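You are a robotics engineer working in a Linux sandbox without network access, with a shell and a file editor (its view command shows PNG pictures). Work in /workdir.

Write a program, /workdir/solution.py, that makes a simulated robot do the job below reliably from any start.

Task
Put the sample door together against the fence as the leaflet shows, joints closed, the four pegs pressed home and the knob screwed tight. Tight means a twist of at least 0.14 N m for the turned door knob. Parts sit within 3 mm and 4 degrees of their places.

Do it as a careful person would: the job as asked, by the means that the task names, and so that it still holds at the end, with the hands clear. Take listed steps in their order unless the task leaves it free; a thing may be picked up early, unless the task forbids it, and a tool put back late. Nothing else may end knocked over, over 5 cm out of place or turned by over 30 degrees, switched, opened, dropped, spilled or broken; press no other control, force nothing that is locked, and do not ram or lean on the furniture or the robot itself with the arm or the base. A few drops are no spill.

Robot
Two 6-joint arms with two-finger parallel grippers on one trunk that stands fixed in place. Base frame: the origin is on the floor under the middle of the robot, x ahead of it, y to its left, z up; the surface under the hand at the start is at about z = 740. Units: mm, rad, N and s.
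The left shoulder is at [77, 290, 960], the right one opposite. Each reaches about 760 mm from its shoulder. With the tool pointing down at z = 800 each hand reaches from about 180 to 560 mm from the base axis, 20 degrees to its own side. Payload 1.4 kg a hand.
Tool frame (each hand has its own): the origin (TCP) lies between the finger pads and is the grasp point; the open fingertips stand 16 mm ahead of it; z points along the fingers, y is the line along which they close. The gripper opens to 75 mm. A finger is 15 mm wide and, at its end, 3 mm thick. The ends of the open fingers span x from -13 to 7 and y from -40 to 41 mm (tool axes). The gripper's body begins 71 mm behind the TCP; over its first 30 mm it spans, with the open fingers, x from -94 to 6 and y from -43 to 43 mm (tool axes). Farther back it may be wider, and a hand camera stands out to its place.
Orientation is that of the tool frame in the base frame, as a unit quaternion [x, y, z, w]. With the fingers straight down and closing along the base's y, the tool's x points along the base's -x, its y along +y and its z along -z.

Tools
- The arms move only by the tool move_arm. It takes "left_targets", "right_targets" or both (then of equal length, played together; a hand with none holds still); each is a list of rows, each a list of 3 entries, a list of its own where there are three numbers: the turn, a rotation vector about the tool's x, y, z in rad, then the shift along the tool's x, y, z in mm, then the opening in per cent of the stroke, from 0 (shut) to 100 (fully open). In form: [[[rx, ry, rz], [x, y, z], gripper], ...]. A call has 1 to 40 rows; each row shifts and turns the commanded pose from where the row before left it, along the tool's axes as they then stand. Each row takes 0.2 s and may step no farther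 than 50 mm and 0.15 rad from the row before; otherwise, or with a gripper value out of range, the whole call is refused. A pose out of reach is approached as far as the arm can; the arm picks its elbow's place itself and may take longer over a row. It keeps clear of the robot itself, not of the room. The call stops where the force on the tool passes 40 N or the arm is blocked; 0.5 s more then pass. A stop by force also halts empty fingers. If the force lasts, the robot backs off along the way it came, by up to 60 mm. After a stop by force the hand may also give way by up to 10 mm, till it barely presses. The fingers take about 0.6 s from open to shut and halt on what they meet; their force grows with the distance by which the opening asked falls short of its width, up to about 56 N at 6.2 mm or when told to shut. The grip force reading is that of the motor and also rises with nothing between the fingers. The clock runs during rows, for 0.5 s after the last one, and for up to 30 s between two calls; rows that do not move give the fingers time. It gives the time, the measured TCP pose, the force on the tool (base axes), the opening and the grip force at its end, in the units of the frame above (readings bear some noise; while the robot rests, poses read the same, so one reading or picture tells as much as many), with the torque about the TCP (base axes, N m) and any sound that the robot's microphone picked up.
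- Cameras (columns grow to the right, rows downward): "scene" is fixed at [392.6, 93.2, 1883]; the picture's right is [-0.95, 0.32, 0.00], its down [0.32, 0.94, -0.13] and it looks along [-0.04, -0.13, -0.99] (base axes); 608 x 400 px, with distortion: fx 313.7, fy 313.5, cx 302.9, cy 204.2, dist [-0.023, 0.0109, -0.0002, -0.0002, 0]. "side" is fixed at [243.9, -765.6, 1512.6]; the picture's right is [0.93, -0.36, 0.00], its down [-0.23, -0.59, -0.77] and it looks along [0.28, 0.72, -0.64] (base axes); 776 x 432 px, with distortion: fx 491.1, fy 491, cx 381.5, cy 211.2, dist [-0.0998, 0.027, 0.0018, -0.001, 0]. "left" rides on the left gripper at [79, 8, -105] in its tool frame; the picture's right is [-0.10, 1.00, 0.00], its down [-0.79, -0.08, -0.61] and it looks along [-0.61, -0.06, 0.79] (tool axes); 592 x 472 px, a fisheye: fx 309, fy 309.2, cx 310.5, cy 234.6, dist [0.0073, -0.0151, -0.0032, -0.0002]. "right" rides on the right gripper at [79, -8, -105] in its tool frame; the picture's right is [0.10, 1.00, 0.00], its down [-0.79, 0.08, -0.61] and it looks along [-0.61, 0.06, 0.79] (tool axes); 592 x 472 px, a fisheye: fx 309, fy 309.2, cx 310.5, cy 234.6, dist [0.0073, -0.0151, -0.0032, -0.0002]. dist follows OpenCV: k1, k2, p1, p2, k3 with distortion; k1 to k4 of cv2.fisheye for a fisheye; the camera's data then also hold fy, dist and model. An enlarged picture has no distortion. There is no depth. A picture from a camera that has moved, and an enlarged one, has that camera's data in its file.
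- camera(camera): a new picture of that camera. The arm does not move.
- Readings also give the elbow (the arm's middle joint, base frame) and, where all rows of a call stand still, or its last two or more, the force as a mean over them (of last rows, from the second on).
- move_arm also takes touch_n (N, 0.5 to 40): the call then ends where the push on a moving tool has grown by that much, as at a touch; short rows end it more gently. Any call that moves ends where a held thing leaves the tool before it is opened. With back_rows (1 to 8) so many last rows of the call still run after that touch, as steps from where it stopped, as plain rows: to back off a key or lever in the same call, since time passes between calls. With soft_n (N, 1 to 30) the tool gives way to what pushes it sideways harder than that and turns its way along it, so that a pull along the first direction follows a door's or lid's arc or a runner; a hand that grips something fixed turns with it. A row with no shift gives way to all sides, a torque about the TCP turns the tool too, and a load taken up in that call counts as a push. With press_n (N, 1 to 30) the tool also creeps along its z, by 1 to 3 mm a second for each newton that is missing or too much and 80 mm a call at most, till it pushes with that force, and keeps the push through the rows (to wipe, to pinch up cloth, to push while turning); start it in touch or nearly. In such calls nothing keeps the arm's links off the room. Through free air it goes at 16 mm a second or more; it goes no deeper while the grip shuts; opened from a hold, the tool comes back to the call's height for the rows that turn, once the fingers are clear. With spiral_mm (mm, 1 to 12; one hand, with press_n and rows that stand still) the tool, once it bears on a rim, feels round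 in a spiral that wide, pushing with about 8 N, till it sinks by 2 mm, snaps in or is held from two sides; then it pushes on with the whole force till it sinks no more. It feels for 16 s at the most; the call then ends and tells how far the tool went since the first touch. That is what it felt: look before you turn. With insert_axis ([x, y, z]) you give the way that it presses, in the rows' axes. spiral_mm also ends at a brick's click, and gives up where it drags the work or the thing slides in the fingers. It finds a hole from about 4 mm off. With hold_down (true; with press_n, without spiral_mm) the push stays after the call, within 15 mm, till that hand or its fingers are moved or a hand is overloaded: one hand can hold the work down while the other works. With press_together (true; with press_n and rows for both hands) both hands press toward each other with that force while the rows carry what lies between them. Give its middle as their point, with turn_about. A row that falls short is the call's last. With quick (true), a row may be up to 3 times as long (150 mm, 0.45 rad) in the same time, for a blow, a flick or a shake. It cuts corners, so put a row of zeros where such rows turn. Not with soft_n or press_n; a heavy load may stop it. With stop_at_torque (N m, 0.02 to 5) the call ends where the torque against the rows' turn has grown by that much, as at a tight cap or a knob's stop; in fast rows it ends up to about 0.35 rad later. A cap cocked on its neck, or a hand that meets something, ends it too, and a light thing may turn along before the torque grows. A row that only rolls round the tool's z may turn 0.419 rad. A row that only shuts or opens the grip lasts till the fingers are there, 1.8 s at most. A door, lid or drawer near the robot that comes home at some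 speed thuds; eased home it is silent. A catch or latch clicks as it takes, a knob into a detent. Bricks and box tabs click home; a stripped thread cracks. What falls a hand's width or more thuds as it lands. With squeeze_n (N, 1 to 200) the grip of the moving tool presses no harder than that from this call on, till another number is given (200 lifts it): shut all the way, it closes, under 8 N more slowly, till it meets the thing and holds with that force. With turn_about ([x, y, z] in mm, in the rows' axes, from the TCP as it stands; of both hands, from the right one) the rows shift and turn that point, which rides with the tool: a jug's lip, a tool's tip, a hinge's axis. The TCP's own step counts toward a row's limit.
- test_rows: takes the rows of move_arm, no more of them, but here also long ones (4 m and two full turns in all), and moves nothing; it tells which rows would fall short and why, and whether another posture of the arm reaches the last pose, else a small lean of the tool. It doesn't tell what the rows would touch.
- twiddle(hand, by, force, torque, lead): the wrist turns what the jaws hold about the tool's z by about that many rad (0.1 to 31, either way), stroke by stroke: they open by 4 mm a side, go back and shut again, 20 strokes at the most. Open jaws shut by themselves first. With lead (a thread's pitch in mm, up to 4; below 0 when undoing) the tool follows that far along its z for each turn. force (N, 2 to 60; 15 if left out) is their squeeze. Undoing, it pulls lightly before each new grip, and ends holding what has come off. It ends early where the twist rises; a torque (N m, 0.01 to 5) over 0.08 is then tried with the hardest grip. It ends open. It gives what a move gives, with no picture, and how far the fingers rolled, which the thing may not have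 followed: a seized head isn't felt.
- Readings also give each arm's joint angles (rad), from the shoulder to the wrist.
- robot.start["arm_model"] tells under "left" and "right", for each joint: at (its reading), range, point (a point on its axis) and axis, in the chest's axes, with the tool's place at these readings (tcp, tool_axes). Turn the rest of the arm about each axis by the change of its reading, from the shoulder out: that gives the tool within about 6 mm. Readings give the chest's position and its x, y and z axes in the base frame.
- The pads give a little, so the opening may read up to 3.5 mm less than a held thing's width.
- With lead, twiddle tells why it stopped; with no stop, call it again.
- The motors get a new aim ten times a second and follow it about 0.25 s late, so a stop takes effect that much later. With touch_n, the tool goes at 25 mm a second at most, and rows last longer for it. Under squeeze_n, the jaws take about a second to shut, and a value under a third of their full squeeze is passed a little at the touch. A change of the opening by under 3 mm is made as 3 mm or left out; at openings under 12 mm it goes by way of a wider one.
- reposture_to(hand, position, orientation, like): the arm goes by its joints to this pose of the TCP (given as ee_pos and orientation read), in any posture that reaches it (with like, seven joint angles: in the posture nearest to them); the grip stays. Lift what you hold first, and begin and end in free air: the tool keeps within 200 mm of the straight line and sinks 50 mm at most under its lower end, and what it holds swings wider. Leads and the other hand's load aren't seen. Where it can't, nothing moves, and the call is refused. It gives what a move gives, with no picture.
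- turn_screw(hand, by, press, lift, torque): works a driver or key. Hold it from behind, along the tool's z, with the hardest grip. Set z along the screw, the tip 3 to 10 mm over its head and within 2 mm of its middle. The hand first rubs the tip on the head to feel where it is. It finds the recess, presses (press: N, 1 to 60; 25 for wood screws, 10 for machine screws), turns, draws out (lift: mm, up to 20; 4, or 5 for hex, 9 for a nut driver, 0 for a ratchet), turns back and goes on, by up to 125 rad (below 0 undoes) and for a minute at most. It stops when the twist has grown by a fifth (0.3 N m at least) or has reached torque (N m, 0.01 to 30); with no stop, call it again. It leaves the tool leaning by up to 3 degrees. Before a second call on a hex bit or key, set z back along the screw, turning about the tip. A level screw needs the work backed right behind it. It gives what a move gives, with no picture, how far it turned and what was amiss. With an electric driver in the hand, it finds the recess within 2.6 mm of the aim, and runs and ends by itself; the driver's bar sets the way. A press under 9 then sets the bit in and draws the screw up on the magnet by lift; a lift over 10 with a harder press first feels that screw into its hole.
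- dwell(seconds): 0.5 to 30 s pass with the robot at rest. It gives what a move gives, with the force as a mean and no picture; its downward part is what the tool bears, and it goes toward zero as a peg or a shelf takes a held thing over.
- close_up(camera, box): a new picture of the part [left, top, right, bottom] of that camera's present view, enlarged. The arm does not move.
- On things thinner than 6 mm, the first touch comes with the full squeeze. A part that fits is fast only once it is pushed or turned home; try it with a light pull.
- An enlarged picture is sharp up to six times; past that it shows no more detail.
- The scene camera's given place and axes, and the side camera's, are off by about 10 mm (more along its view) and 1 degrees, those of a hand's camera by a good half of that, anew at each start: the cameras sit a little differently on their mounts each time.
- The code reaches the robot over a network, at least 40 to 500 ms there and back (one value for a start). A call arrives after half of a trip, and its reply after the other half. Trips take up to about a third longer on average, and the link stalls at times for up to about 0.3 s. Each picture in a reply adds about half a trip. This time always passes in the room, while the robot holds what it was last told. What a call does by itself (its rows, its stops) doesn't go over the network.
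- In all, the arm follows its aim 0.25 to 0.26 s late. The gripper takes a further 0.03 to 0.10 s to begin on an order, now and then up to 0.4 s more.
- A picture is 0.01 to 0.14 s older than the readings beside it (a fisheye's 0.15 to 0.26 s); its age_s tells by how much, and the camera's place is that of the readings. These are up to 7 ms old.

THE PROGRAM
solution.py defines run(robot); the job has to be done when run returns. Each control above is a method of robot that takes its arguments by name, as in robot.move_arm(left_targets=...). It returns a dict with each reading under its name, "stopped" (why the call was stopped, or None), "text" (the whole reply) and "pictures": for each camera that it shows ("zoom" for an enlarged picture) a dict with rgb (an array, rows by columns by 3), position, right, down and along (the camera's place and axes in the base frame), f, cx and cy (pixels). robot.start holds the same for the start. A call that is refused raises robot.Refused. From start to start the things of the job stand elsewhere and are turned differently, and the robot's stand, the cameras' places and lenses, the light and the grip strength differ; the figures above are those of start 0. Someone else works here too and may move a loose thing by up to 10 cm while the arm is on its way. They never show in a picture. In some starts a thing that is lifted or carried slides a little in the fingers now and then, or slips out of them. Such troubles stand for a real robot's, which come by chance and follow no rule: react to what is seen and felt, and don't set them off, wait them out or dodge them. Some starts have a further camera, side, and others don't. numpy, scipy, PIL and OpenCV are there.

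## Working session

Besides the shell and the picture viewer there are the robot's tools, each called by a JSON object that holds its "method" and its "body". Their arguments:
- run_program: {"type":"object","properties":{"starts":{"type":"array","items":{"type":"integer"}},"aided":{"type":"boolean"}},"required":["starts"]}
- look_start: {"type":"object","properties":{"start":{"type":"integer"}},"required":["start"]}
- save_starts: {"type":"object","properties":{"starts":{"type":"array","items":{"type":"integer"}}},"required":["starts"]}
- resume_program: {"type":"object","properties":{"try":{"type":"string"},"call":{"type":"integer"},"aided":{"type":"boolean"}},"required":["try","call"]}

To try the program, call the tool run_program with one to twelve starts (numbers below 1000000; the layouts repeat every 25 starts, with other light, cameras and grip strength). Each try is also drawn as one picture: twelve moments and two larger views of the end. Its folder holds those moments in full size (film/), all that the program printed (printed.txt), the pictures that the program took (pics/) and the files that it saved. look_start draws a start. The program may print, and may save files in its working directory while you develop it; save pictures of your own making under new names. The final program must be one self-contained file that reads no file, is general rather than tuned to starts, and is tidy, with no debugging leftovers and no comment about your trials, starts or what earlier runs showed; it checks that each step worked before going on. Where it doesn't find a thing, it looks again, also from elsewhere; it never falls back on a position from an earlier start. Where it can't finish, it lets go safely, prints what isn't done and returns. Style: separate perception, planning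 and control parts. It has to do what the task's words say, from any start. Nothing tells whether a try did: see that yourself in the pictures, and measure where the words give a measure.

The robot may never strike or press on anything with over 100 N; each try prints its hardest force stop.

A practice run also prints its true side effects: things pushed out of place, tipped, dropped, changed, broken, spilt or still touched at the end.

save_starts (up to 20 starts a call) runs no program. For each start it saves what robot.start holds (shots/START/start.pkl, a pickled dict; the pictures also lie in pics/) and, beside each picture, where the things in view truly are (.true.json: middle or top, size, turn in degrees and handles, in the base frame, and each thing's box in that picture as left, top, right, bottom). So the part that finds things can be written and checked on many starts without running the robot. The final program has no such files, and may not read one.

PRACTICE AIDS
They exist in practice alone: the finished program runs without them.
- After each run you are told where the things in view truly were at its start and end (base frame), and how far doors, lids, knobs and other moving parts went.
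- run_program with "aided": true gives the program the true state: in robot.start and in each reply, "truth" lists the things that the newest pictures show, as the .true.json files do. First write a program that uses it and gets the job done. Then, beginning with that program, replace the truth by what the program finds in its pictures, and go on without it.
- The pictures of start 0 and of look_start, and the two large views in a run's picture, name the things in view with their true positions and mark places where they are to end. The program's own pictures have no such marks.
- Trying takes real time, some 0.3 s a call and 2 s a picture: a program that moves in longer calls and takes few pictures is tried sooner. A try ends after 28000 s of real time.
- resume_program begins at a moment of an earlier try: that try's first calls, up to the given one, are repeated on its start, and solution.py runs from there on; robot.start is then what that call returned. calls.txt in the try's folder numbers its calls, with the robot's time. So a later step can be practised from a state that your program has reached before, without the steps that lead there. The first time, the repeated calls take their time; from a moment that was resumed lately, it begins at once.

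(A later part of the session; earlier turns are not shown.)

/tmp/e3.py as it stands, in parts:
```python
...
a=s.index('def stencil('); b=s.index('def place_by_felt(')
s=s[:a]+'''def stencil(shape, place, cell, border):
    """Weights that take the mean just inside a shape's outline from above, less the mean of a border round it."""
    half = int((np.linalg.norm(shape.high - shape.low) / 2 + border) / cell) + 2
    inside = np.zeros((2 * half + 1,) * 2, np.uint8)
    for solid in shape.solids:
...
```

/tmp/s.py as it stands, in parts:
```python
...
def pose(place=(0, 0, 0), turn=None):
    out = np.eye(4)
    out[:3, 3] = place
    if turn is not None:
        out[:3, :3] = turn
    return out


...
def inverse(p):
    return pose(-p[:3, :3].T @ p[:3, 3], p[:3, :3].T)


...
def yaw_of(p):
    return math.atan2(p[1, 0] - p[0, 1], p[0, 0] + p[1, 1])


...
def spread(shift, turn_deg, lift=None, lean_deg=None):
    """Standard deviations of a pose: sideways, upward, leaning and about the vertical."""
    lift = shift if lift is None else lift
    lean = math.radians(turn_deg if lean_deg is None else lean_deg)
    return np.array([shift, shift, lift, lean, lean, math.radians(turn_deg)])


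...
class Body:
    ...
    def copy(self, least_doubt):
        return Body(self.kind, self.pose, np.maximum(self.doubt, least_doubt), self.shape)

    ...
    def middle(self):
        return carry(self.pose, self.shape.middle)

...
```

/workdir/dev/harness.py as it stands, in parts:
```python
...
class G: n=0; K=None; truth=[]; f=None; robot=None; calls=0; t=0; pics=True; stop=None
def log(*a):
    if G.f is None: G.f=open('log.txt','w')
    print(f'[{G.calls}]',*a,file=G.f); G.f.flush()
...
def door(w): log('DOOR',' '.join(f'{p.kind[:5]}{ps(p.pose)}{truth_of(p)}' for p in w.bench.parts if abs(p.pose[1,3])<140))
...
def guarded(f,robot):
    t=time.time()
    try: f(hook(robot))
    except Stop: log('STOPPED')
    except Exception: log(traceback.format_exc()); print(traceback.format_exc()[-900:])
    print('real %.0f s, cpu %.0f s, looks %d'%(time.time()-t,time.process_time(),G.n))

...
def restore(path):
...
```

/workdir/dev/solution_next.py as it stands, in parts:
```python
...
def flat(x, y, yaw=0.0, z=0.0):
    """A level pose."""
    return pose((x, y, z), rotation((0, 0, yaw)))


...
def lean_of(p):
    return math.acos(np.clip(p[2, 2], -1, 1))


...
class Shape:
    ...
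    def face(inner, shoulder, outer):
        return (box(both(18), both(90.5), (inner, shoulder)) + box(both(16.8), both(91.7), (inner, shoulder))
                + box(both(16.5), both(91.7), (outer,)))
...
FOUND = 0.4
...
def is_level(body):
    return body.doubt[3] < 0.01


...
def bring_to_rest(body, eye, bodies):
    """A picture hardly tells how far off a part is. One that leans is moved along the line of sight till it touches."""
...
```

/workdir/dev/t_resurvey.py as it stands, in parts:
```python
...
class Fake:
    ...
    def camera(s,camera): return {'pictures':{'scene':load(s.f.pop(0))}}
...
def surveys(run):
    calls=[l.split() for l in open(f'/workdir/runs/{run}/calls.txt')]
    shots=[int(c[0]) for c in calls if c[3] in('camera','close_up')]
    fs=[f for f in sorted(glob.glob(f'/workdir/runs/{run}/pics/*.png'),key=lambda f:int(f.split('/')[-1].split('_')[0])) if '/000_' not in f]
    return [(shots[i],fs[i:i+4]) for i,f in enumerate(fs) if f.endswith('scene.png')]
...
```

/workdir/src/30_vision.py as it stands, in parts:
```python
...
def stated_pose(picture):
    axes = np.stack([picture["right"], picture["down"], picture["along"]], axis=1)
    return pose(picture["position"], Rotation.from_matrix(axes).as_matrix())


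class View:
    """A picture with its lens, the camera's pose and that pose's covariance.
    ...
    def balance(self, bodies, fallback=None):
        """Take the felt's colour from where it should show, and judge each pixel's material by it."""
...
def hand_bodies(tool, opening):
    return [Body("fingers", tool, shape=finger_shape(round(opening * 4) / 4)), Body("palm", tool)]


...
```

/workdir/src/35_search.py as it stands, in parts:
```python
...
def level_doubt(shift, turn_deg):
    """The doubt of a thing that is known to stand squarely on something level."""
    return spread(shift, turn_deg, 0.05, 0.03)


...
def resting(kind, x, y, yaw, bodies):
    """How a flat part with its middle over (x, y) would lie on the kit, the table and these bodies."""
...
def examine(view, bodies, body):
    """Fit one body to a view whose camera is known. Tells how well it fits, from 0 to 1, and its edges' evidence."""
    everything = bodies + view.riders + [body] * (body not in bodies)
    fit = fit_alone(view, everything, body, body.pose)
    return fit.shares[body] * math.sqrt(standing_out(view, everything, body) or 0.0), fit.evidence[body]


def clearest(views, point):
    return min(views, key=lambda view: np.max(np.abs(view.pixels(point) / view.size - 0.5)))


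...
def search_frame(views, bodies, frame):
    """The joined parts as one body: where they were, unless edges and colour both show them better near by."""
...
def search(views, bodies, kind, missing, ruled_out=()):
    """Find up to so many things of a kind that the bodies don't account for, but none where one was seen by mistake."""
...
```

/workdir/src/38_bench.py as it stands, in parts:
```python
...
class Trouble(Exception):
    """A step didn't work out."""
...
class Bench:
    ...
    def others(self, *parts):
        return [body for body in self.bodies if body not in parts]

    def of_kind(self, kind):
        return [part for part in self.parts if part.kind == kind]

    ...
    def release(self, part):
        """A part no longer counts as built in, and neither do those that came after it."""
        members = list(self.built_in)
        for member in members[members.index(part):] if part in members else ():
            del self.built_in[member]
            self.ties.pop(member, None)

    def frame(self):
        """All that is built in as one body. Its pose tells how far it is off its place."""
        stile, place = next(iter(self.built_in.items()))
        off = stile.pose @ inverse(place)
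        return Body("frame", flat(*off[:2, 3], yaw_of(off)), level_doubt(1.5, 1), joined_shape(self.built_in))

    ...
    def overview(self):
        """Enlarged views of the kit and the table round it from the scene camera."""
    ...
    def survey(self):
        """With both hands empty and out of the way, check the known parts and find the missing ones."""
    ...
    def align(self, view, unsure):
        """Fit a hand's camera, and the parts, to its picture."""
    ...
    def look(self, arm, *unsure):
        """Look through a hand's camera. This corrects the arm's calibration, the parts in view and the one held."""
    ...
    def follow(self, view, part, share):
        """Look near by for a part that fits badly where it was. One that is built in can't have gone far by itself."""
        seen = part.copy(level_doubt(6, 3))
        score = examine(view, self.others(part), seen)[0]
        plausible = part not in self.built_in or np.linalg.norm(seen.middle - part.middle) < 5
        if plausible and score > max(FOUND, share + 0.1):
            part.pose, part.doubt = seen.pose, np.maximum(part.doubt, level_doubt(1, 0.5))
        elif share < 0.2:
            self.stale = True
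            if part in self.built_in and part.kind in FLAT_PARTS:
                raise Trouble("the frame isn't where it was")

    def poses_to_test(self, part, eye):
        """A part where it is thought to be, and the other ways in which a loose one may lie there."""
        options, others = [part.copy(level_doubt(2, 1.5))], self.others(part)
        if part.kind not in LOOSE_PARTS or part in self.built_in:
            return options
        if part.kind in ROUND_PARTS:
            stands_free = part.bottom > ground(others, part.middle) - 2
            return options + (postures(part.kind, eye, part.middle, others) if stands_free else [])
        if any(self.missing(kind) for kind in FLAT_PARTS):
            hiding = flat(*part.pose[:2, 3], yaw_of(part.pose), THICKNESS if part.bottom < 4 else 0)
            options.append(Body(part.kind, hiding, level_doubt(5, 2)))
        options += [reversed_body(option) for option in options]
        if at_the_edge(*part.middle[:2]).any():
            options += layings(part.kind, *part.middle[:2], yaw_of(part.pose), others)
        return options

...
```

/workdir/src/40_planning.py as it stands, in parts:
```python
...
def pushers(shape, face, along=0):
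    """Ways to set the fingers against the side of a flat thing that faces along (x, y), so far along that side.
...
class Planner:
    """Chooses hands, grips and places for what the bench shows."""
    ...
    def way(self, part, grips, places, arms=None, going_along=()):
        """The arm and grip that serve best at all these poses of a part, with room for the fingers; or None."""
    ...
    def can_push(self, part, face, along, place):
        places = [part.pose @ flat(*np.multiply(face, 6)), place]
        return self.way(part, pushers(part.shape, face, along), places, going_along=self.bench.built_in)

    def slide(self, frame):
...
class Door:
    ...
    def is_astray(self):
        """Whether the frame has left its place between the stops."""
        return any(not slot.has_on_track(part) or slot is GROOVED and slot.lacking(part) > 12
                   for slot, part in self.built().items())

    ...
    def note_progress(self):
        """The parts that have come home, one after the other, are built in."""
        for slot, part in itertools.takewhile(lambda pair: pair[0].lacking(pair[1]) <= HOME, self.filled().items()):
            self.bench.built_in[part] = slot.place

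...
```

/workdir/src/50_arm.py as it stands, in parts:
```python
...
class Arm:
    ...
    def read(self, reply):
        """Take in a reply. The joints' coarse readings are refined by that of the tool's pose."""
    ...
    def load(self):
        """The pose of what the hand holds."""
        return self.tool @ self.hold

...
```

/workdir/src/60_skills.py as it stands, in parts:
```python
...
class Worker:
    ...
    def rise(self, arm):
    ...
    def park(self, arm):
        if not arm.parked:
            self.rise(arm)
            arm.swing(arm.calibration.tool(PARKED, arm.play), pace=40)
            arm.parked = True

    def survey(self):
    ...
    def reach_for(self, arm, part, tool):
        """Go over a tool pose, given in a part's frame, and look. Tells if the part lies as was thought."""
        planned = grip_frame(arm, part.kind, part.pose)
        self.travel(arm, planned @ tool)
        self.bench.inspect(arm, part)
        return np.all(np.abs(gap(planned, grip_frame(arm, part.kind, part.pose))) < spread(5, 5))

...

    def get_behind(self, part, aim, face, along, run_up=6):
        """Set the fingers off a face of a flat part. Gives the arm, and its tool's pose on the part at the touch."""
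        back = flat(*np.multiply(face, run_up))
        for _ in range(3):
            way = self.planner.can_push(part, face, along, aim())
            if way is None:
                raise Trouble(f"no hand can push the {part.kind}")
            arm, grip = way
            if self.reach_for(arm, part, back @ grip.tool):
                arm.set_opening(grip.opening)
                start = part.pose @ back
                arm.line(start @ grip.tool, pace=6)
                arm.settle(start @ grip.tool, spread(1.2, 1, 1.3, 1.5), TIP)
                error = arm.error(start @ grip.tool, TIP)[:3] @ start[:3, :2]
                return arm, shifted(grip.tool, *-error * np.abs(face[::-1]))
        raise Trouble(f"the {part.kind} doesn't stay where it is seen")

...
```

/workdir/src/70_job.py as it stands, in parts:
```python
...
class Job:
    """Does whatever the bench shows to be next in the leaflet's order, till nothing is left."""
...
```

```bash
cd /workdir && sed -n '/^class Slot/,$p' src/40_planning.py; sed -n '/    def way(/,/^    def /p' src/40_planning.py; cat dev/replay.py
```

```text
class Slot:
    """Where a flat part belongs. It is set down at the entry and pushed along x; at the mouth it meets the frame."""

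    def __init__(self, name, kind, place, entry, mouth):
        self.name = name
        self.kind = kind
        self.place = place
        self.entry = shifted(place, x=entry - place[0, 3])
        self.mouth = mouth
        self.rear = -1 if place[0, 0] > 0 else 1
        self.rear_face = (self.rear, 0)
        self.goal = Goal([self.entry], flat_grips(kind))

    def lacking(self, part):
        """How far a part is short of its place."""
        return self.place[0, 3] - part.pose[0, 3]

    def has_on_track(self, part):
        off = gap(self.place, part.pose)
        return (part.kind == self.kind and is_level(part) and np.all(np.abs(off[1:]) < spread(10, 8, 3)[1:])
                and self.entry[0, 3] - 15 < part.pose[0, 3] < self.place[0, 3] + 6)


SLOTS = [Slot("the grooved stile", "grooved stile", flat(112, 0), 76, 84),
         Slot("the right rail", "rail", flat(21, -111), -11, -3),
         Slot("the left rail", "rail", flat(21, 111, math.pi), -11, -3),
         *(Slot(f"board {number + 1}", "board", flat(75 - 36 * number, 0), -103, -62) for number in range(4)),
         Slot("the tongued stile", "tongued stile", flat(-70, 0), -112, -97)]
GROOVED, RAILS, BOARDS, TONGUED = SLOTS[0], SLOTS[1:3], SLOTS[3:7], SLOTS[7]
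HOLES = [(slot, side) for slot in (GROOVED, TONGUED) for side in both(1)]


class Door:
    """Tells from the bench how far the door has got."""

    def __init__(self, bench):
        self.bench = bench

    @property
    def is_pegged(self):
        return any(part.kind == "peg" for part in self.bench.built_in)

    def built(self):
        """The parts that are built in, by their slots."""
        return {slot: part for slot in SLOTS
                for part, place in self.bench.built_in.items() if np.all(place == slot.place)}

    def is_astray(self):
        """Whether the frame has left its place between the stops."""
        return any(not slot.has_on_track(part) or slot is GROOVED and slot.lacking(part) > 12
                   for slot, part in self.built().items())

    def filled(self):
        """The part in each slot, or on its way in, up to the first empty slot."""
        parts = self.built()
        for slot in () if self.is_astray() else (slot for slot in SLOTS if slot not in parts):
            found = [part for part in self.bench.parts if slot.has_on_track(part) and part not in parts.values()]
            if not found:
                break
            parts[slot] = min(found, key=slot.lacking)
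        return parts

    def note_progress(self):
        """The parts that have come home, one after the other, are built in."""
        for slot, part in itertools.takewhile(lambda pair: pair[0].lacking(pair[1]) <= HOME, self.filled().items()):
            self.bench.built_in[part] = slot.place

    def loose(self):
        filled = self.filled()
        placed = [*filled.values(), *self.bench.built_in]
        if TONGUED in filled:
            placed += [self.standing_at("peg", self.hole(slot, side, filled[slot])) for slot, side in HOLES]
            placed.append(self.standing_at("knob", self.stud(filled[TONGUED])))
        return [part for part in self.bench.parts if part not in placed]

    def strays(self):
        """Loose parts that are in the door's way, or that lie on another part. The highest come first."""
        def is_stray(part):
            points = carry(part.pose, part.shape.points)
            lifted = part.bottom > 4 if is_level(part) else part.middle[2] > 11
            on_another = lifted and room(points, self.bench.others(part, self.bench.kit)) < 2
            return on_another or depth_in(LANE, points).max() > 0
        return sorted(filter(is_stray, self.loose()), key=lambda part: -part.middle[2])

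    def tenon(self, slot, part, end):
        """The middle of the tip of a rail's front (1) or rear (-1) tenon."""
        return carry(part.pose, (-end * slot.rear * 99, 1, THICKNESS / 2))

    def middle_line(self, slot):
        """The y along which a slot's part has to come in."""
        parts = self.filled()
        if slot in RAILS and GROOVED in parts:
            return slot.place[1, 3] + parts[GROOVED].pose[1, 3]
        if slot is not GROOVED and all(rail in parts for rail in RAILS):
            return np.mean([self.tenon(rail, parts[rail], -1)[1] for rail in RAILS])
        return slot.place[1, 3]

    def entry(self, slot):
        return shifted(slot.entry, y=self.middle_line(slot) - slot.entry[1, 3])

    def straight(self, slot, rail):
        """A rail's pose if it lay square to its mortise, as far in as it is."""
        return shifted(slot.place, x=-slot.lacking(rail), y=self.filled()[GROOVED].pose[1, 3])

    def home(self, slot, part):
        """Where to push a part: to its place, but along its own line as long as it is short of the mouth."""
        stile = self.filled().get(GROOVED)
        if slot is TONGUED:
            entering = part.pose[0, 3] < slot.mouth + 12
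            return shifted(slot.place, y=self.middle_line(slot) if entering else part.pose[1, 3])
        return slot.place if slot is GROOVED or stile is None else shifted(slot.place, y=stile.pose[1, 3])

    def hole(self, slot, side, stile=None):
        """The top of a peg's hole, in a stile that is in its place unless it is given."""
        inset = HOLE_INSET if slot is TONGUED else -HOLE_INSET
        return pose(carry(stile.pose if stile else slot.place, (inset, side * HOLE_Y, THICKNESS)))

    def stud(self, stile=None):
        return pose(carry(stile.pose if stile else TONGUED.place, (0, 0, STUD_TOP)))

    def standing_at(self, kind, place):
        """The peg that stands in a hole, or the knob on the stud; None if there is none."""
        for part in self.bench.of_kind(kind):
            off = part.pose[:3, 3] - place[:3, 3]
            if not part.has_fallen and np.linalg.norm(off[:2]) < 6 and off[2] < -2:
                return part
        return None


class Seeker:
    """Where a hole or the stud may truly lie, relative to where it is seen."""

    CAPTURE = 0.85

    def __init__(self):
        self.spots = np.array(list(itertools.product(np.arange(-3, 3.1, 0.25), repeat=2)))
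        self.chances = np.exp(-0.5 * np.square(self.spots / 0.8).sum(axis=1))

    def caught(self, offsets, blur):
        return ndtr((self.CAPTURE - np.linalg.norm(self.spots - offsets[..., None, :], axis=-1)) / blur)

    def best(self):
        return self.spots[np.argmax(self.caught(self.spots, 0.5) @ self.chances)]

    def missed(self, offset):
        self.chances *= 1 - 0.9 * self.caught(offset, 0.25)
    def way(self, part, grips, places, arms=None, going_along=()):
        """The arm and grip that serve best at all these poses of a part, with room for the fingers; or None."""
        bodies, staying = self.bench.others(part), self.bench.others(part, *going_along)
        rated = [(cost, arm, grip) for arm in (arms or self.arms) if grips
                 for cost, grip in zip(strain(arm, part.kind, grips, places).max(axis=1), grips) if cost < np.inf]
        for _, arm, grip in sorted(rated, key=lambda option: option[0]):
            if fits_at(arm, part.kind, grip, places[:1], bodies) and fits_at(arm, part.kind, grip, places[1:], staying):
                return arm, grip
        return None

    def sweep(self, arm, knob, tool):
"""rebuild the hand view of a logged look: rv(run, look_number) -> job, view"""
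import sys; sys.path.insert(0,'/workdir/dev')
from harness import *
import glob,re
def load(f):
    d=json.load(open(f[:-4]+'.json')); d['rgb']=cv2.imread(f)[...,::-1].copy(); return d
def rv(run,n,opening=75):
    L=open(f'/workdir/runs/{run}/log.txt').read()
    m=re.search(rf'\[(\d+)\] look #{n} ([lr]) \(([^)]*)\)',L); call=int(m[1]); x,y,z,h,t=map(float,m[3].split())
    cps=sorted(int(re.findall(r'cp_(\d+)',f)[0]) for f in glob.glob(f'/workdir/runs/{run}/cp_*.pkl'))
    arm=restore(f'{run}/cp_{cps[-1]}.pkl').worker.arms['lr'.index(m[2])]
    j=restore(f'{run}/cp_{max([c for c in cps if c<call],default=cps[0])}.pkl')
    k=sum(1 for l in open(f'/workdir/runs/{run}/calls.txt') if int(l.split()[0])<=call and l.split()[3] in('camera','close_up'))
    f=[f for f in sorted(glob.glob(f'/workdir/runs/{run}/pics/*.png'),key=lambda f:int(f.split('/')[-1].split('_')[0])) if '/000_' not in f][k-1]
    tool=pose((x,y,z),rotation((0,0,np.radians(h)))@rotation((0,-np.radians(t),0))@DOWN)
    view=View(load(f),tool@arm.mount,np.diag(spread(1,0.7)**2),hand_bodies(tool,opening))
    b=j.bench; view.balance(b.bodies+view.riders,b.felt.get(arm.side)); b.align(view,[])
    return j,view
```

```bash
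cd /workdir && cat > /tmp/desc.py <<'E'
import glob,re,numpy as np,collections
R=collections.defaultdict(list)
for f in sum((glob.glob(f'/workdir/runs/{r}_*/log.txt') for r in('042','050','051','052')),[]):
    L=open(f).read().split('\n'); task=''
    for i,l in enumerate(L):
        if '=====' in l: task=l.split('===== ')[1].split(' t=')[0]
        if task.startswith('pushing') and ' inspect ' in l and i+1<len(L) and '] line' in L[i+1]:
            m=re.search(r'line \(([^)]*)\) err \(([^)]*)\)',L[i+1]); p=list(map(float,m[1].split())); e=list(map(float,m[2].split()))
            sw=next((x for x in L[i::-1] if '] swing' in x),None); es=list(map(float,re.search(r'err \(([^)]*)\)',sw)[1].split()))
            lk=L[i-1]; d=re.search(r' d\(([^)]*)\)',lk); t=re.search(r'T\(([^)]*)\)',lk)
            if p[2]<30 and abs(p[3])<10 or abs(abs(p[3])-180)<10: R[re.sub(r'\d','',task)].append([e[0],e[1],e[2],es[0],float(d[1].split()[0]) if d else 0,float(t[1].split()[0]) if t else np.nan])
np.set_printoptions(precision=1,suppress=True,linewidth=200)
for k,v in R.items():
    v=np.array(v); print(k,len(v)); print('   pct 0,2,10,50,90,100 of errx',np.percentile(v[:,0],[0,2,10,50,90,100]),'errz',np.percentile(v[:,2],[0,2,10,50,90,100])); print('   swing err',np.percentile(v[:,3],[0,10,50,90,100]),'look d',np.percentile(v[:,4],[0,10,50,90,100]),'truth-x',np.nanpercentile(v[:,5],[0,10,50,90,100]))
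E
python3 /tmp/desc.py; python3 - <<'E'
import json
for n in ('087_right','090_right','110_right'):
    d=json.load(open(f'/workdir/runs/054_start815/pics/{n}.json')); print(n,d['position'],d['along'],d.get('age_s'))
E
```

```text
pushing the right rail home 44
   pct 0,2,10,50,90,100 of errx [-2.4 -1.8 -1.4 -0.3  0.7  1.8] errz [-2.9 -2.9 -2.6 -1.   0.2  1.4]
   swing err [-3.6 -2.8 -1.6 -0.4  0.2] look d [-3.2 -2.4 -0.7  0.4  3.5] truth-x [-0.3 -0.1  0.5  1.2  1.4]
pushing the left rail home 47
   pct 0,2,10,50,90,100 of errx [-2.3 -2.3 -1.5 -0.4  0.9  1.5] errz [-2.6 -2.6 -2.  -1.1  0.3  0.8]
   swing err [-4.5 -3.5 -2.  -0.   1.6] look d [-3.6 -2.3 -0.7  0.5  1.4] truth-x [-0.4 -0.2  0.5  1.5  1.9]
pushing board  home 177
   pct 0,2,10,50,90,100 of errx [-2.6 -2.  -1.5 -0.5  0.6  2.8] errz [-4.6 -3.2 -2.5 -1.2  0.1  1.3]
   swing err [-4.6 -3.3 -1.7  0.2  2.4] look d [-3.5 -1.2 -0.2  1.2  2.9] truth-x [-0.7 -0.3  0.7  1.3  1.8]
pushing the tongued stile home 221
   pct 0,2,10,50,90,100 of errx [-5.9 -2.8 -1.2  0.   1.1  3. ] errz [-4.9 -2.8 -1.6  0.   1.1  2.4]
   swing err [-7.2 -2.8 -1.1  1.9  4.4] look d [-2.8 -0.9  0.   1.1  2.2] truth-x [-1.  -0.5  0.1  1.1  1.7]
087_right [388.3, -92.8, 897.1] [0.8583, 0.0659, -0.5089] 0.213
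090_right [263.7, -92.9, 876.9] [0.9229, 0.063, -0.3799] 0.238
110_right [293.0, -92.6, 880.9] [0.9222, 0.0634, -0.3815] 0.235
```

```bash
cd /workdir && cat dev/t_resurvey.py | head -30; sed -n '/^def resting/,/^def examine/p' src/35_search.py; grep -n "^FOUND\|^STILL_THERE\|^PLAIN\|^LEANING_DOUBT\|^HOME" src/*.py; sed -n '/^def is_level/,/^def /p;/^def level_doubt/,/^def /p' src/*.py
```

```text
"""replay every later survey of a harness run from the checkpoint nearest before/after it"""
import sys; sys.path.insert(0,'/workdir/dev')
from replay import *
import multiprocessing as mp
class Fake:
    def __init__(s,files): s.f=list(files)
    def camera(s,camera): return {'pictures':{'scene':load(s.f.pop(0))}}
    def close_up(s,camera,box): return {'pictures':{'zoom':load(s.f.pop(0))}}
def surveys(run):
    calls=[l.split() for l in open(f'/workdir/runs/{run}/calls.txt')]
    shots=[int(c[0]) for c in calls if c[3] in('camera','close_up')]
    fs=[f for f in sorted(glob.glob(f'/workdir/runs/{run}/pics/*.png'),key=lambda f:int(f.split('/')[-1].split('_')[0])) if '/000_' not in f]
    return [(shots[i],fs[i:i+4]) for i,f in enumerate(fs) if f.endswith('scene.png')]
def one(run):
    cps=sorted(int(re.findall(r'cp_(\d+)',f)[0]) for f in glob.glob(f'/workdir/runs/{run}/cp_*.pkl')); out=[]
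    for call,fs in surveys(run)[1:]:
        cp=min([c for c in cps if c>call],default=cps[-1]); j=restore(f'{run}/cp_{cp}.pkl'); b=j.bench; b.robot=Fake(fs)
        before={p:p.pose for p in b.parts}; n=len(b.built_in); sc=[]
        ex=lib.examine
        def spy(v,bs,body):
            r=ex(v,bs,body)
            if body.kind=='frame': sc.append(f'{r[0]:.2f}{ps(body.pose)}')
            return r
        lib.examine=spy; t=time.time(); b.survey(); lib.examine=ex
        ch=[f'{p.kind[:5]}'+(f'moved{es(gap(before[p],p.pose))}' if p in before else f'new{ps(p.pose)}') for p in b.parts if p not in before or np.abs(gap(before[p],p.pose)).max()>1e-6]+[f'{p.kind[:5]}gone{ps(p.pose)}' for p in before if p not in b.parts]
        out.append(f'{run} @{call} built {n}>{len(b.built_in)} {sc} {ch} {time.time()-t:.0f}s')
    return '\n'.join(out)
if __name__=='__main__':
    with mp.Pool(2) as p:
        for l in p.imap(one,sys.argv[1:]): print(l,flush=True)
def resting(kind, x, y, yaw, bodies):
    """How a flat part with its middle over (x, y) would lie on the kit, the table and these bodies."""
    shape = SHAPES[kind]
    sole = shape.corners[shape.corners[:, 2] < 0.1]
    xs, ys = (np.linspace(low, high, int((high - low) / 6) + 2) for low, high in zip(sole.min(0)[:2], sole.max(0)[:2]))
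    hull = np.vstack([box(xs, ys, (0,)), shape.points[::8]]) - (0, 0, THICKNESS / 2)
    rolls, pitches = np.radians(np.arange(-39, 40, 3)), np.radians(np.arange(-12, 12.1, 1.5))
    leans = [(roll, pitch, 0) if len(xs) > len(ys) else (pitch, roll, 0) for roll in rolls for pitch in pitches]
    turns = rotation((0, 0, yaw)) @ rotation(leans)
    points = np.einsum("kij,nj->kni", turns, hull) + (x, y, 0)
    heights = (ground(bodies, points) - points[..., 2]).max(axis=1)
    best = np.argmin(heights + np.linalg.norm(leans, axis=1))
    place = pose((x, y, heights[best]), turns[best]) @ pose((0, 0, -THICKNESS / 2))
    near_edge = abs(np.max(np.abs((x, y)) - KIT_HALF)) < 6
    sure = lean_of(place) < 0.01 and not near_edge
    return Body(kind, place, level_doubt(3, 2) if sure else LEANING_DOUBT)


def bring_to_rest(body, eye, bodies):
    """A picture hardly tells how far off a part is. One that leans is moved along the line of sight till it touches."""
    sight = body.middle - eye
    for _ in range(0 if is_level(body) else 2):
        points = carry(body.pose, body.shape.points)
        heights = points[:, 2] - ground(bodies, points)
        clear = min(heights[points[:, 2].argmin()], np.percentile(heights, 5))
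        body.pose = shifted(body.pose, *(sight / -sight[2] * np.clip(clear, -4, 4)))


def leaning_over(kind, lean):
    """The pose of a round part that rests on the mat with its middle over the origin and its top toward +x."""
    body = Body(kind, pose(turn=rotation((0, lean, 0))) @ pose(-SHAPES[kind].middle))
    return shifted(body.pose, z=-body.bottom)


def pegs_in_holder():
    return [Body("peg", flat(x, HOLDER_Y, 0, PEG_FOOT), level_doubt(0.5, 0.01)) for x in HOLDER_XS]


def postures(kind, eye, spot, bodies):
    """The ways in which a round part may stand or lie if an eye sees its middle toward a spot. Upright comes first."""
    options = [peg for peg in pegs_in_holder() if kind == "peg" and not any(overlap(peg, other) for other in bodies[1:])
               and np.linalg.norm(np.cross(unit(spot - eye), peg.middle - eye)) < 18]
    for lean in np.radians(RESTING_LEANS[kind]):
        lying = math.sin(lean) > 0.5
        place, middle = leaning_over(kind, lean), spot
        for _ in range(2):
            floor = float(ground(bodies, middle))
            height = floor + carry(place, SHAPES[kind].middle)[2]
            middle = eye + (spot - eye) * (eye[2] - height) / (eye[2] - spot[2])
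        options += [Body(kind, flat(*middle[:2], yaw, floor) @ place, level_doubt(3, 12 if lying else 0.01))
                    for yaw in np.radians(np.arange(0, 360, 30) if lying else [0])]
    return options


def plan_view(views, bodies, material, height, cell):
    """A map from above of where the views show a material that none of the bodies accounts for."""
    xs, ys = (np.arange(-half, half, cell) for half in SEARCH_HALF)
    points = np.stack(np.meshgrid(xs, ys, [height], indexing="ij"), axis=-1).reshape(-1, 3)
    total, count = np.zeros(len(points)), np.full(len(points), 1e-6)
    for view in views:
        pixels = view.pixels(points)
        shown = np.flatnonzero(view.shows(pixels))
        belief = sample(view.belief[material], pixels[shown])
        likely = belief > 0.1
        eye = view.pose[:3, 3]
        met = cast(bodies + view.riders, eye, unit(points[shown[likely]] - eye))[2]
        belief[likely] *= ~np.isin(met, (material, BLACK))
        total[shown] += belief
        count[shown] += 1
    return (total / count).reshape(len(xs), len(ys)).astype(np.float32)


def without_streaks(chart):
    """A map less the long lines that the edges of the kit and the table leave on it."""
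    return chart - np.maximum(*(percentile_filter(chart, 60, size) for size in ((1, 81), (81, 1))))


def stencil(shape, place, cell, border):
    """Weights that take the mean just inside a shape's outline from above, less the mean of a border round it."""
    half = int((np.linalg.norm(shape.high - shape.low) / 2 + border) / cell) + 2
    inside = np.zeros((2 * half + 1,) * 2, np.uint8)
    for solid in shape.solids:
        corners = (carry(place, solid.corners)[:, 1::-1] / cell + half) * 16
        cv2.fillConvexPoly(inside, cv2.convexHull(corners.round().astype(np.int32)), 1, shift=4)
    away, within = (cv2.distanceTransform(area, cv2.DIST_L2, 3) * cell for area in (1 - inside, inside))
    rim, band = (away > 0.3 * border) & (away <= border), (within > 0) & (within <= 20)
    return (band / band.sum() - rim / rim.sum()).astype(np.float32)


def peaks(chart, cell, shape, lying, yaws, border, count):
    """The best places (score, x, y, yaw) for a shape on a map."""
    scores = np.array([cv2.filter2D(chart, -1, stencil(shape, flat(0, 0, yaw) @ lying, cell, border),
                                    borderType=cv2.BORDER_CONSTANT) for yaw in yaws])
    best = scores.max(axis=0)
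    found = []
    for _ in range(count):
        i, j = np.unravel_index(best.argmax(), best.shape)
        found.append((best[i, j], i * cell - SEARCH_HALF[0], j * cell - SEARCH_HALF[1], yaws[scores[:, i, j].argmax()]))
        cv2.circle(best, (int(j), int(i)), int(25 / cell), -1.0, -1)
    return found


def find_kit(picture, guess):
    """A view of the kit from a fixed camera, sought round a pose in the base frame; None if it isn't there."""
    kit, camera = Body("kit", np.eye(4)), inverse(guess) @ stated_pose(picture)
    rough = View(picture, camera, None)
    rough.balance([kit])
    chart = sum(weight * plan_view([rough], [], material, 0, 5)
                for material, weight in ((FELT, 1), (PINE, 0.5), (CEDAR, 0.5)))
    rated = []
    for score, x, y, yaw in peaks(chart, 5, kit.shape, np.eye(4), np.radians(np.arange(-15, 16)), 20, 4):
        place = inverse(flat(x, y, yaw)) @ camera
        view = View(picture, place, about_origin(place, np.diag(spread(6, 1.0, 12, 1.0) ** 2)))
        view.balance([kit])
        place_by_felt(view)
        rated.append((score + Fit(view, [kit], [kit], {}, (2.5, 2, 2, 2)).share, view))
    score, view = max(rated, key=lambda pair: pair[0])
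    return view if score > 0.5 else None


def place_by_felt(view):
    """Move a fixed camera till the felt's colour ends at the kit's outline. An edge alone may be that of a shadow."""
    points = np.array(box(*(np.arange(-half - 18, half + 19, 5) for half in KIT_HALF), (0,)))
    beyond = (np.abs(points[:, :2]) - KIT_HALF).max(axis=1)
    at_end = np.abs(points[:, 1]) > KIT_HALF[1] - 18
    chosen = thinned([(beyond > -18) & at_end, (beyond > -18) & ~at_end], 500)
    maps = [view.belief[FELT], 1 - view.belief[FELT]]
    outside = (beyond[chosen] > 0).astype(int)
    step = best_step(view, points[chosen], maps, outside, view.pose[:3, 3], view.covariance, -1)
    view.move(nudge(view.pose, step))


def about_origin(place, covariance):
    """The covariance of a pose that rides on a frame with the given covariance."""
    lever = np.vstack([motion(place[None, :3, 3], np.zeros(3))[0], np.eye(6)[3:]])
    return lever @ covariance @ lever.T + FIXED_CAMERA


def examine(view, bodies, body):
src/35_search.py:10:STILL_THERE = 0.28
src/35_search.py:11:FOUND = 0.4
src/35_search.py:12:PLAIN = 0.6
src/35_search.py:13:LEANING_DOUBT = spread(4, 3, 4, 9)
src/40_planning.py:15:HOME = 2.5
def level_doubt(shift, turn_deg):
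    """The doubt of a thing that is known to stand squarely on something level."""
    return spread(shift, turn_deg, 0.05, 0.03)


def is_level(body):
def is_level(body):
    return body.doubt[3] < 0.01


def ground(bodies, points):
```

```bash
cd /workdir && cat > dev/t_ride.py <<'E'
"""815: rail lying on the stile. replay the first survey and the hand looks"""
import sys; sys.path.insert(0,'/workdir/dev')
from t_resurvey import *
def bench815(call=0):
    j=restore('055_start815/cp_175.pkl'); b=j.bench; j.door.note_progress()
    return j,b
if __name__=='__main__':
    S=surveys('054_start815')
    for call,fs in S[1:4]:
        j,b=bench815(); b.robot=Fake(fs); views=b.overview()
        stile,rail=list(b.built_in)[:2]; view=clearest(views,rail.middle); rest=b.others(rail)
        print(call,'frame',[ (ps(search_frame(views,b.others(*b.built_in),b.frame()).pose))])
        f=b.frame().copy(level_doubt(2,1)); print('  frame score',examine(view,b.others(*b.built_in),f),ps(f.pose))
        s=stile.copy(level_doubt(1.5,1)); print('  stile',examine(clearest(views,s.middle),b.others(stile),s),ps(s.pose))
        for name,o in [('level',rail.copy(level_doubt(1.5,1))),('wide',rail.copy(level_doubt(5,2))),('resting',resting('rail',21,-111,0,rest))]:
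            p0=ps(o.pose); print('  ',name,p0,examine(view,rest,o),ps(o.pose))
        b.robot=Fake(fs); b.survey(); print('  after',[(p.kind[:5],ps(p.pose)) for p in b.parts if abs(p.pose[1,3])<140],len(b.built_in),j.door.is_astray())
E
python3 dev/t_ride.py
```

```text
123 frame ['(0.7 -10.6 0.0 -1.5 0.0)']
  frame score (np.float64(0.3691631752491032), np.float64(418.0)) (0.8 -7.6 0.0 -1.5 0.0)
  stile (np.float64(0.34534224131898833), np.float64(68.5)) (114.0 1.3 -0.0 0.0 0.0)
   level (20.6 -110.6 0.0 0.1 0.0) (np.float64(0.23303247425527948), np.float64(112.0)) (19.3 -113.8 0.0 -0.4 0.0)
   wide (20.6 -110.6 0.0 0.1 0.0) (np.float64(0.5102442025017381), np.float64(272.5)) (19.0 -119.3 0.0 -1.9 0.0)
   resting (22.2 -111.0 9.4 0.0 7.5) (np.float64(0.5573630584756796), np.float64(306.0)) (20.2 -115.8 9.9 0.0 5.2)
  after [('groov', '(112.6 -13.4 -0.0 -1.5 0.0)'), ('rail', '(18.8 -122.1 0.0 -1.5 0.0)'), ('rail', '(-100.1 1.8 0.0 90.2 0.0)')] 2 True
151 frame ['(0.7 -10.5 0.0 -1.7 0.0)']
  frame score (np.float64(0.39823739305813877), np.float64(486.0)) (0.6 -10.2 -0.0 -1.6 0.0)
  stile (np.float64(0.37409620535116767), np.float64(101.5)) (114.4 0.6 -0.0 -0.1 0.0)
   level (20.6 -110.6 0.0 0.1 0.0) (np.float64(0.198175352183014), np.float64(34.0)) (19.1 -115.9 0.0 -0.1 0.0)
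   wide (20.6 -110.6 0.0 0.1 0.0) (np.float64(0.5496052746367885), np.float64(308.5)) (18.8 -121.9 0.0 -1.8 0.0)
   resting (22.2 -111.0 9.4 0.0 7.5) (np.float64(0.595818641593605), np.float64(331.5)) (20.0 -118.1 10.7 0.4 5.9)
  after [('groov', '(112.6 -13.7 -0.0 -1.5 0.0)'), ('rail', '(18.7 -122.2 0.0 -1.5 0.0)')] 2 True
161 frame ['(0.8 -10.5 0.0 -1.5 0.0)']
  frame score (np.float64(0.39342072382472343), np.float64(441.5)) (0.8 -7.8 0.0 -1.5 0.0)
  stile (np.float64(0.34640828491874726), np.float64(73.0)) (114.0 1.2 -0.0 0.0 0.0)
   level (20.6 -110.6 0.0 0.1 0.0) (np.float64(0.2571763316894062), np.float64(90.0)) (19.3 -114.3 0.0 -0.5 0.0)
   wide (20.6 -110.6 0.0 0.1 0.0) (np.float64(0.5336314643919357), np.float64(278.5)) (19.0 -119.5 0.0 -1.8 0.0)
   resting (22.2 -111.0 9.4 0.0 7.5) (np.float64(0.5850707767967153), np.float64(323.5)) (20.1 -115.9 10.1 0.0 5.1)
  after [('groov', '(112.8 -13.4 -0.0 -1.5 0.0)'), ('rail', '(18.9 -122.1 0.0 -1.5 0.0)')] 2 True
```

```bash
cd /workdir && cat > dev/t_ride2.py <<'E'
import sys; sys.path.insert(0,'/workdir/dev')
from t_ride import *
def view815(name,opening):
    j,b=bench815(); arm=j.worker.arms['left' not in name]; pic=load(f'/workdir/runs/054_start815/pics/{name}.png')
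    cam=inverse(b.kit_pose)@stated_pose(pic)
    best=None
    view=View(pic,cam,np.diag(spread(10,3)**2),hand_bodies(cam@inverse(arm.mount),opening))
    view.balance(b.bodies+view.riders,b.felt.get(arm.side))
    fit=b.align(view,[]); view.covariance=np.diag(spread(1,0.7)**2); fit=b.align(view,[])
    return j,b,view,fit
def rate(b,view,fit,rail):
    others=b.others(rail); out=f'share {fit.shares.get(rail,-1):.2f}/{fit.counts.get(rail,0)} all {fit.share:.2f}'
    for nm,o in (('level',rail.copy(level_doubt(6,3))),('riding',resting('rail',*rail.middle[:2],yaw_of(rail.pose),others))):
        s,e=examine(view,others,o); out+=f' | {nm} {s:.2f} {e:.0f} {ps(o.pose)}'
    return out
def one815(a):
    j,b,view,fit=view815(*a); return a[0]+' '+rate(b,view,fit,list(b.built_in)[1])
def control(a):
    run,n,op=a; j,view=rv(run,n,op); b=j.bench; fit=b.align(view,[])
    rails=[p for p in b.of_kind('rail') if abs(abs(p.pose[1,3])-111)<6 and p.pose[0,3]>15]
    return '\n'.join(f'{run} #{n} '+rate(b,view,fit,r) for r in rails)
if __name__=='__main__':
    with mp.Pool(2) as p:
        for l in p.imap(one815,[('110_right',12),('113_right',12),('116_right',52),('119_right',36),('123_right',36),('125_right',36),('129_right',36),('134_right',52),('138_left',52),('141_left',52),('152_right',52)]): print(l,flush=True)
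        for l in p.imap(control,[('055_start815',n,op) for n,op in ((37,12),(38,52),(39,36),(40,36),(41,36),(42,36),(43,52),(44,52),(45,52))]): print(l,flush=True)
E
python3 dev/t_ride2.py
```

```text
110_right share 0.14/145 all 0.65 | level 0.47 116 (20.5 -117.5 0.0 0.5 0.0) | riding 0.68 242 (22.5 -118.4 8.7 -0.2 7.0)
113_right share 0.36/265 all 0.28 | level 0.42 92 (-0.9 -110.4 0.0 -0.5 0.0) | riding 0.75 256 (1.8 -113.6 6.1 -4.6 7.6)
116_right share 0.27/264 all 0.21 | level 0.29 16 (4.0 -110.4 0.0 -0.3 0.0) | riding 0.29 -9 (4.3 -113.4 5.6 -1.3 10.4)
119_right share 0.33/244 all 0.22 | level 0.33 6 (4.3 -110.5 0.0 -0.1 0.0) | riding 0.69 206 (7.5 -113.5 3.3 -5.4 5.8)
123_right share 0.30/265 all 0.19 | level 0.35 24 (4.9 -111.1 0.0 -0.6 0.0) | riding 0.62 208 (7.2 -114.1 5.2 -4.5 7.1)
125_right share 0.00/0 all 0.08 | level 0.00 0 (20.6 -110.6 0.0 0.1 0.0) | riding 0.00 0 (21.3 -110.6 6.2 0.1 4.5)
129_right share 0.00/0 all 0.10 | level 0.00 0 (20.6 -110.6 0.0 0.1 0.0) | riding 0.00 0 (21.1 -111.1 8.8 0.1 4.2)
134_right share 0.00/0 all 0.10 | level 0.00 0 (20.6 -110.6 0.0 0.1 0.0) | riding 0.00 0 (21.3 -110.6 6.2 0.1 4.5)
138_left share 0.08/300 all 0.09 | level 0.07 -84 (19.6 -108.1 0.0 0.2 0.0) | riding 0.28 -4 (24.3 -109.5 13.3 2.3 11.9)
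141_left share 0.30/244 all 0.42 | level 0.26 36 (22.6 -119.7 0.0 0.7 0.0) | riding 0.12 -20 (19.3 -111.9 7.6 -0.8 2.7)
152_right share 0.00/0 all 0.13 | level 0.00 0 (20.6 -110.6 0.0 0.1 0.0) | riding 0.00 0 (21.3 -110.6 6.2 0.1 4.5)
055_start815 #37 share 0.83/269 all 0.84 | level 0.72 239 (20.3 -111.1 -0.0 -0.1 0.0) | riding 0.76 256 (20.5 -110.9 -0.2 -0.3 0.3)
055_start815 #38 share 0.82/255 all 0.84 | level 0.73 222 (20.2 -110.9 -0.0 -0.0 0.0) | riding 0.69 172 (19.9 -113.1 1.9 -0.4 1.1)
055_start815 #39 share 0.82/187 all 0.81 | level 0.72 144 (20.6 -110.5 0.0 -0.0 0.0) | riding 0.73 92 (20.0 -113.0 1.7 -0.2 0.8)
055_start815 #40 share 0.81/264 all 0.72 | level 0.72 248 (20.4 -110.9 -0.0 -0.1 0.0) | riding 0.75 269 (20.5 -110.8 -0.1 -0.3 0.3)
055_start815 #41 share 0.76/95 all 0.57 | level 0.70 122 (20.9 -110.9 0.0 0.1 0.0) | riding 0.64 91 (21.1 -114.3 6.4 -1.7 4.6)
055_start815 #42 share 0.80/115 all 0.72 | level 0.73 223 (20.8 -111.0 0.0 -0.0 0.0) | riding 0.63 160 (21.1 -112.6 2.2 -1.0 1.7)
055_start815 #43 share 0.74/82 all 0.69 | level 0.71 110 (20.8 -111.2 0.0 0.3 0.0) | riding 0.69 90 (20.9 -113.1 4.1 -0.7 2.2)
055_start815 #44 share 0.74/309 all 0.53 | level 0.69 176 (20.3 -111.0 0.0 0.1 0.0) | riding 0.74 175 (22.4 -112.3 -0.9 0.1 0.5)
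055_start815 #45 share 0.73/275 all 0.71 | level 0.65 161 (20.5 -111.4 0.0 0.2 0.0) | riding 0.59 113 (24.5 -108.7 1.7 0.1 0.3)
```

```bash
cd /workdir && cp -r src dev/src_053 && cat dev/ed.py && python3 - <<'E'
import sys; sys.path.insert(0,'/workdir/dev')
def sub(f,a,b):
    s=open(f).read(); assert s.count(a)==1,(f,a,s.count(a)); open(f,'w').write(s.replace(a,b))
sub('src/38_bench.py','''        """Look near by for a part that fits badly where it was. One that is built in can't have gone far by itself."""
''','''        """Look near by for a part that fits badly where it was. One that is built in can't have gone far by itself."""
        self.check_tenon(view, part)
''')
sub('src/38_bench.py','''    def poses_to_test(self, part, eye):
''','''    def check_tenon(self, view, part):
        """A rail whose tenon lies on the stile rather than in it counts as loose again."""
        if part.kind != "rail" or not is_level(part) or any(member.kind == "board" for member in self.built_in):
            return
        others = self.others(part)
        riding = resting(part.kind, *part.middle[:2], yaw_of(part.pose), others)
        if is_level(riding):
            return
        level_score, level_evidence = examine(view, others, part.copy(level_doubt(3, 2)))
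        score, evidence = examine(view, others, riding)
        if lean_of(riding.pose) > 0.055 and score > max(FOUND, level_score + 0.1) and evidence > 1.3 * level_evidence:
            self.release(part)
            bring_to_rest(riding, view.pose[:3, 3], others)
            part.pose, part.doubt = riding.pose, riding.doubt
            raise Trouble("a rail has ridden up on another part")

    def poses_to_test(self, part, eye):
''')
sub('src/60_skills.py','''        self.rise(arm)
        self.bench.look(arm, part)

    def guide(''','''        self.rise(arm)
        self.bench.check_tenon(self.bench.look(arm, part)[0], part)

    def guide(''')
sub('src/60_skills.py','''    def get_behind(self, part, aim, face, along, run_up=6):
        """Set the fingers off a face of a flat part. Gives the arm, and its tool's pose on the part at the touch."""
        back = flat(*np.multiply(face, run_up))
        for _ in range(3):
''','''    def get_behind(self, part, aim, face, along, run_up=None):
        """Set the fingers off a face of a flat part. Gives the arm, and its tool's pose on the part at the touch."""
        for _ in range(3):
''')
sub('src/60_skills.py','''            arm, grip = way
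            if self.reach_for(arm, part, back @ grip.tool):
''','''            arm, grip = way
            back = flat(*np.multiply(face, run_up or self.planner.run_up(arm, part, grip, face)))
            if self.reach_for(arm, part, back @ grip.tool):
''')
sub('src/40_planning.py','''        places = [part.pose @ flat(*np.multiply(face, 6)), place]
        return self.way(part, pushers(part.shape, face, along), places, going_along=self.bench.built_in)
''','''        places = [part.pose @ flat(*np.multiply(face, RUN_UP)), place]
        return self.way(part, pushers(part.shape, face, along), places, going_along=self.bench.built_in)

    def run_up(self, arm, part, grip, face):
        """How far off a face the fingers come down. They keep well clear of a tenon, which would tip its rail up."""
        longer = (RUN_UP + 6, RUN_UP + 3) if part.kind == "rail" and face[0] else ()
        return next((way for way in longer if self.way(part, [grip], [part.pose @ flat(face[0] * way, 0)], [arm])),
                    RUN_UP)
''')
sub('src/40_planning.py','''HOME = 2.5
''','''HOME = 2.5
RUN_UP = 6
''')
E
python3 build.py dev/solution_next.py && python3 dev/lint.py dev/solution_next.py
cat > dev/t_ride3.py <<'E'
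"""controls: no post-push look of a good run may be taken for a riding rail"""
import sys; sys.path.insert(0,'/workdir/dev')
from t_resurvey import *
def one(a):
    run,call,n,side,T=a; x,y,z,h,t=T
    try:
        j=restore(f'{run}/cp_{call}.pkl'); b=j.bench; arm=j.worker.arms['lr'.index(side)]
        k=sum(1 for l in open(f'/workdir/runs/{run}/calls.txt') if int(l.split()[0])<=call and l.split()[3] in('camera','close_up'))
        f=[f for f in sorted(glob.glob(f'/workdir/runs/{run}/pics/*.png'),key=lambda f:int(f.split('/')[-1].split('_')[0])) if '/000_' not in f][k-1]
        tool=arm.calibration.camera@inverse(arm.mount)
        view=View(load(f),arm.calibration.camera,np.diag(spread(1,0.7)**2),hand_bodies(tool,12))
        view.balance(b.bodies+view.riders,b.felt.get(arm.side)); fit=b.align(view,[])
        rail=min(b.of_kind('rail'),key=lambda r:abs(r.pose[1,3]-y)); others=b.others(rail)
        r=resting('rail',*rail.middle[:2],yaw_of(rail.pose),others)
        if is_level(r): return f'{run} {n} free'
        ls,le=examine(view,others,rail.copy(level_doubt(3,2))); s,e=examine(view,others,r)
        bad=lean_of(r.pose)>0.055 and s>max(FOUND,ls+0.1) and e>1.3*le
        return f'{run} {n} all {fit.share:.2f} level {ls:.2f} {le:.0f} riding {s:.2f} {e:.0f} lean {np.degrees(lean_of(r.pose)):.1f}'+(' FALSE' if bad else '')+(' near' if lean_of(r.pose)>0.055 and s>ls else '')
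    except Exception as ex: return f'{run} {n} error {ex!r}'
jobs=[]
for f in sorted(sum((glob.glob(f'/workdir/runs/{r}_*/log.txt') for r in('042','050','051','052')),[])):
    run=f.split('/')[-2]; task=''; last=None
    for l in open(f):
        m=re.search(r'\[(\d+)\] look #(\d+) ([lr]) \(([^)]*)\)',l)
        if m: last=m
        if '=====' in l:
            call=int(l[1:l.index(']')])
            if 'rail home' in task and last and int(last[1])==call: jobs.append((run,call,int(last[2]),last[3],list(map(float,last[4].split()))))
            task=l
with mp.Pool(2) as p: R=p.map(one,jobs)
print(len(R),'free',sum('free' in r for r in R),'errors',sum('error' in r for r in R),'FALSE',sum('FALSE' in r for r in R))
print('\n'.join([r for r in R if 'near' in r or 'FALSE' in r][:20]+[r for r in R if 'error' in r][:3]))
E
python3 dev/t_ride3.py
```

```text
def sub(f,a,b,n=1):
    f='/workdir/'+f; s=open(f).read(); assert s.count(a)>=1,(f,a); open(f,'w').write(s.replace(a,b) if n==0 else s.replace(a,b,n))
def between(f,a,b,new):
    f='/workdir/'+f; s=open(f).read(); i=s.index(a); j=s.index(b,i) if b else len(s); open(f,'w').write(s[:i]+new+s[j:])
unused top []
dups []
undefined []
3247 lines; >120: 0 >130: 0
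91 free 0 errors 0 FALSE 0
```

```bash
cd /workdir && cat > solution.py <<'E'
import sys; sys.path.insert(0,'/workdir/dev')
from harness import *
def go(robot):
    G.stop=lambda j,st: st is not None and st[0]=='laying board 1' or G.calls>700
    run0=Planner.run_up; hit=set()
    def run_up(p,arm,part,grip,face):
        r=run0(p,arm,part,grip,face); side=part.pose[1,3]>0
        if part.kind=='rail' and abs(abs(part.pose[1,3])-111)<8 and side not in hit:
            hit.add(side); r=0.5
        log('RUNUP',part.kind,r); return r
    Planner.run_up=run_up
    Job(robot).run()
def run(robot): guarded(go, robot)
E
cp solution.py dev/sol_ride.py
```

```text
(no output)
```

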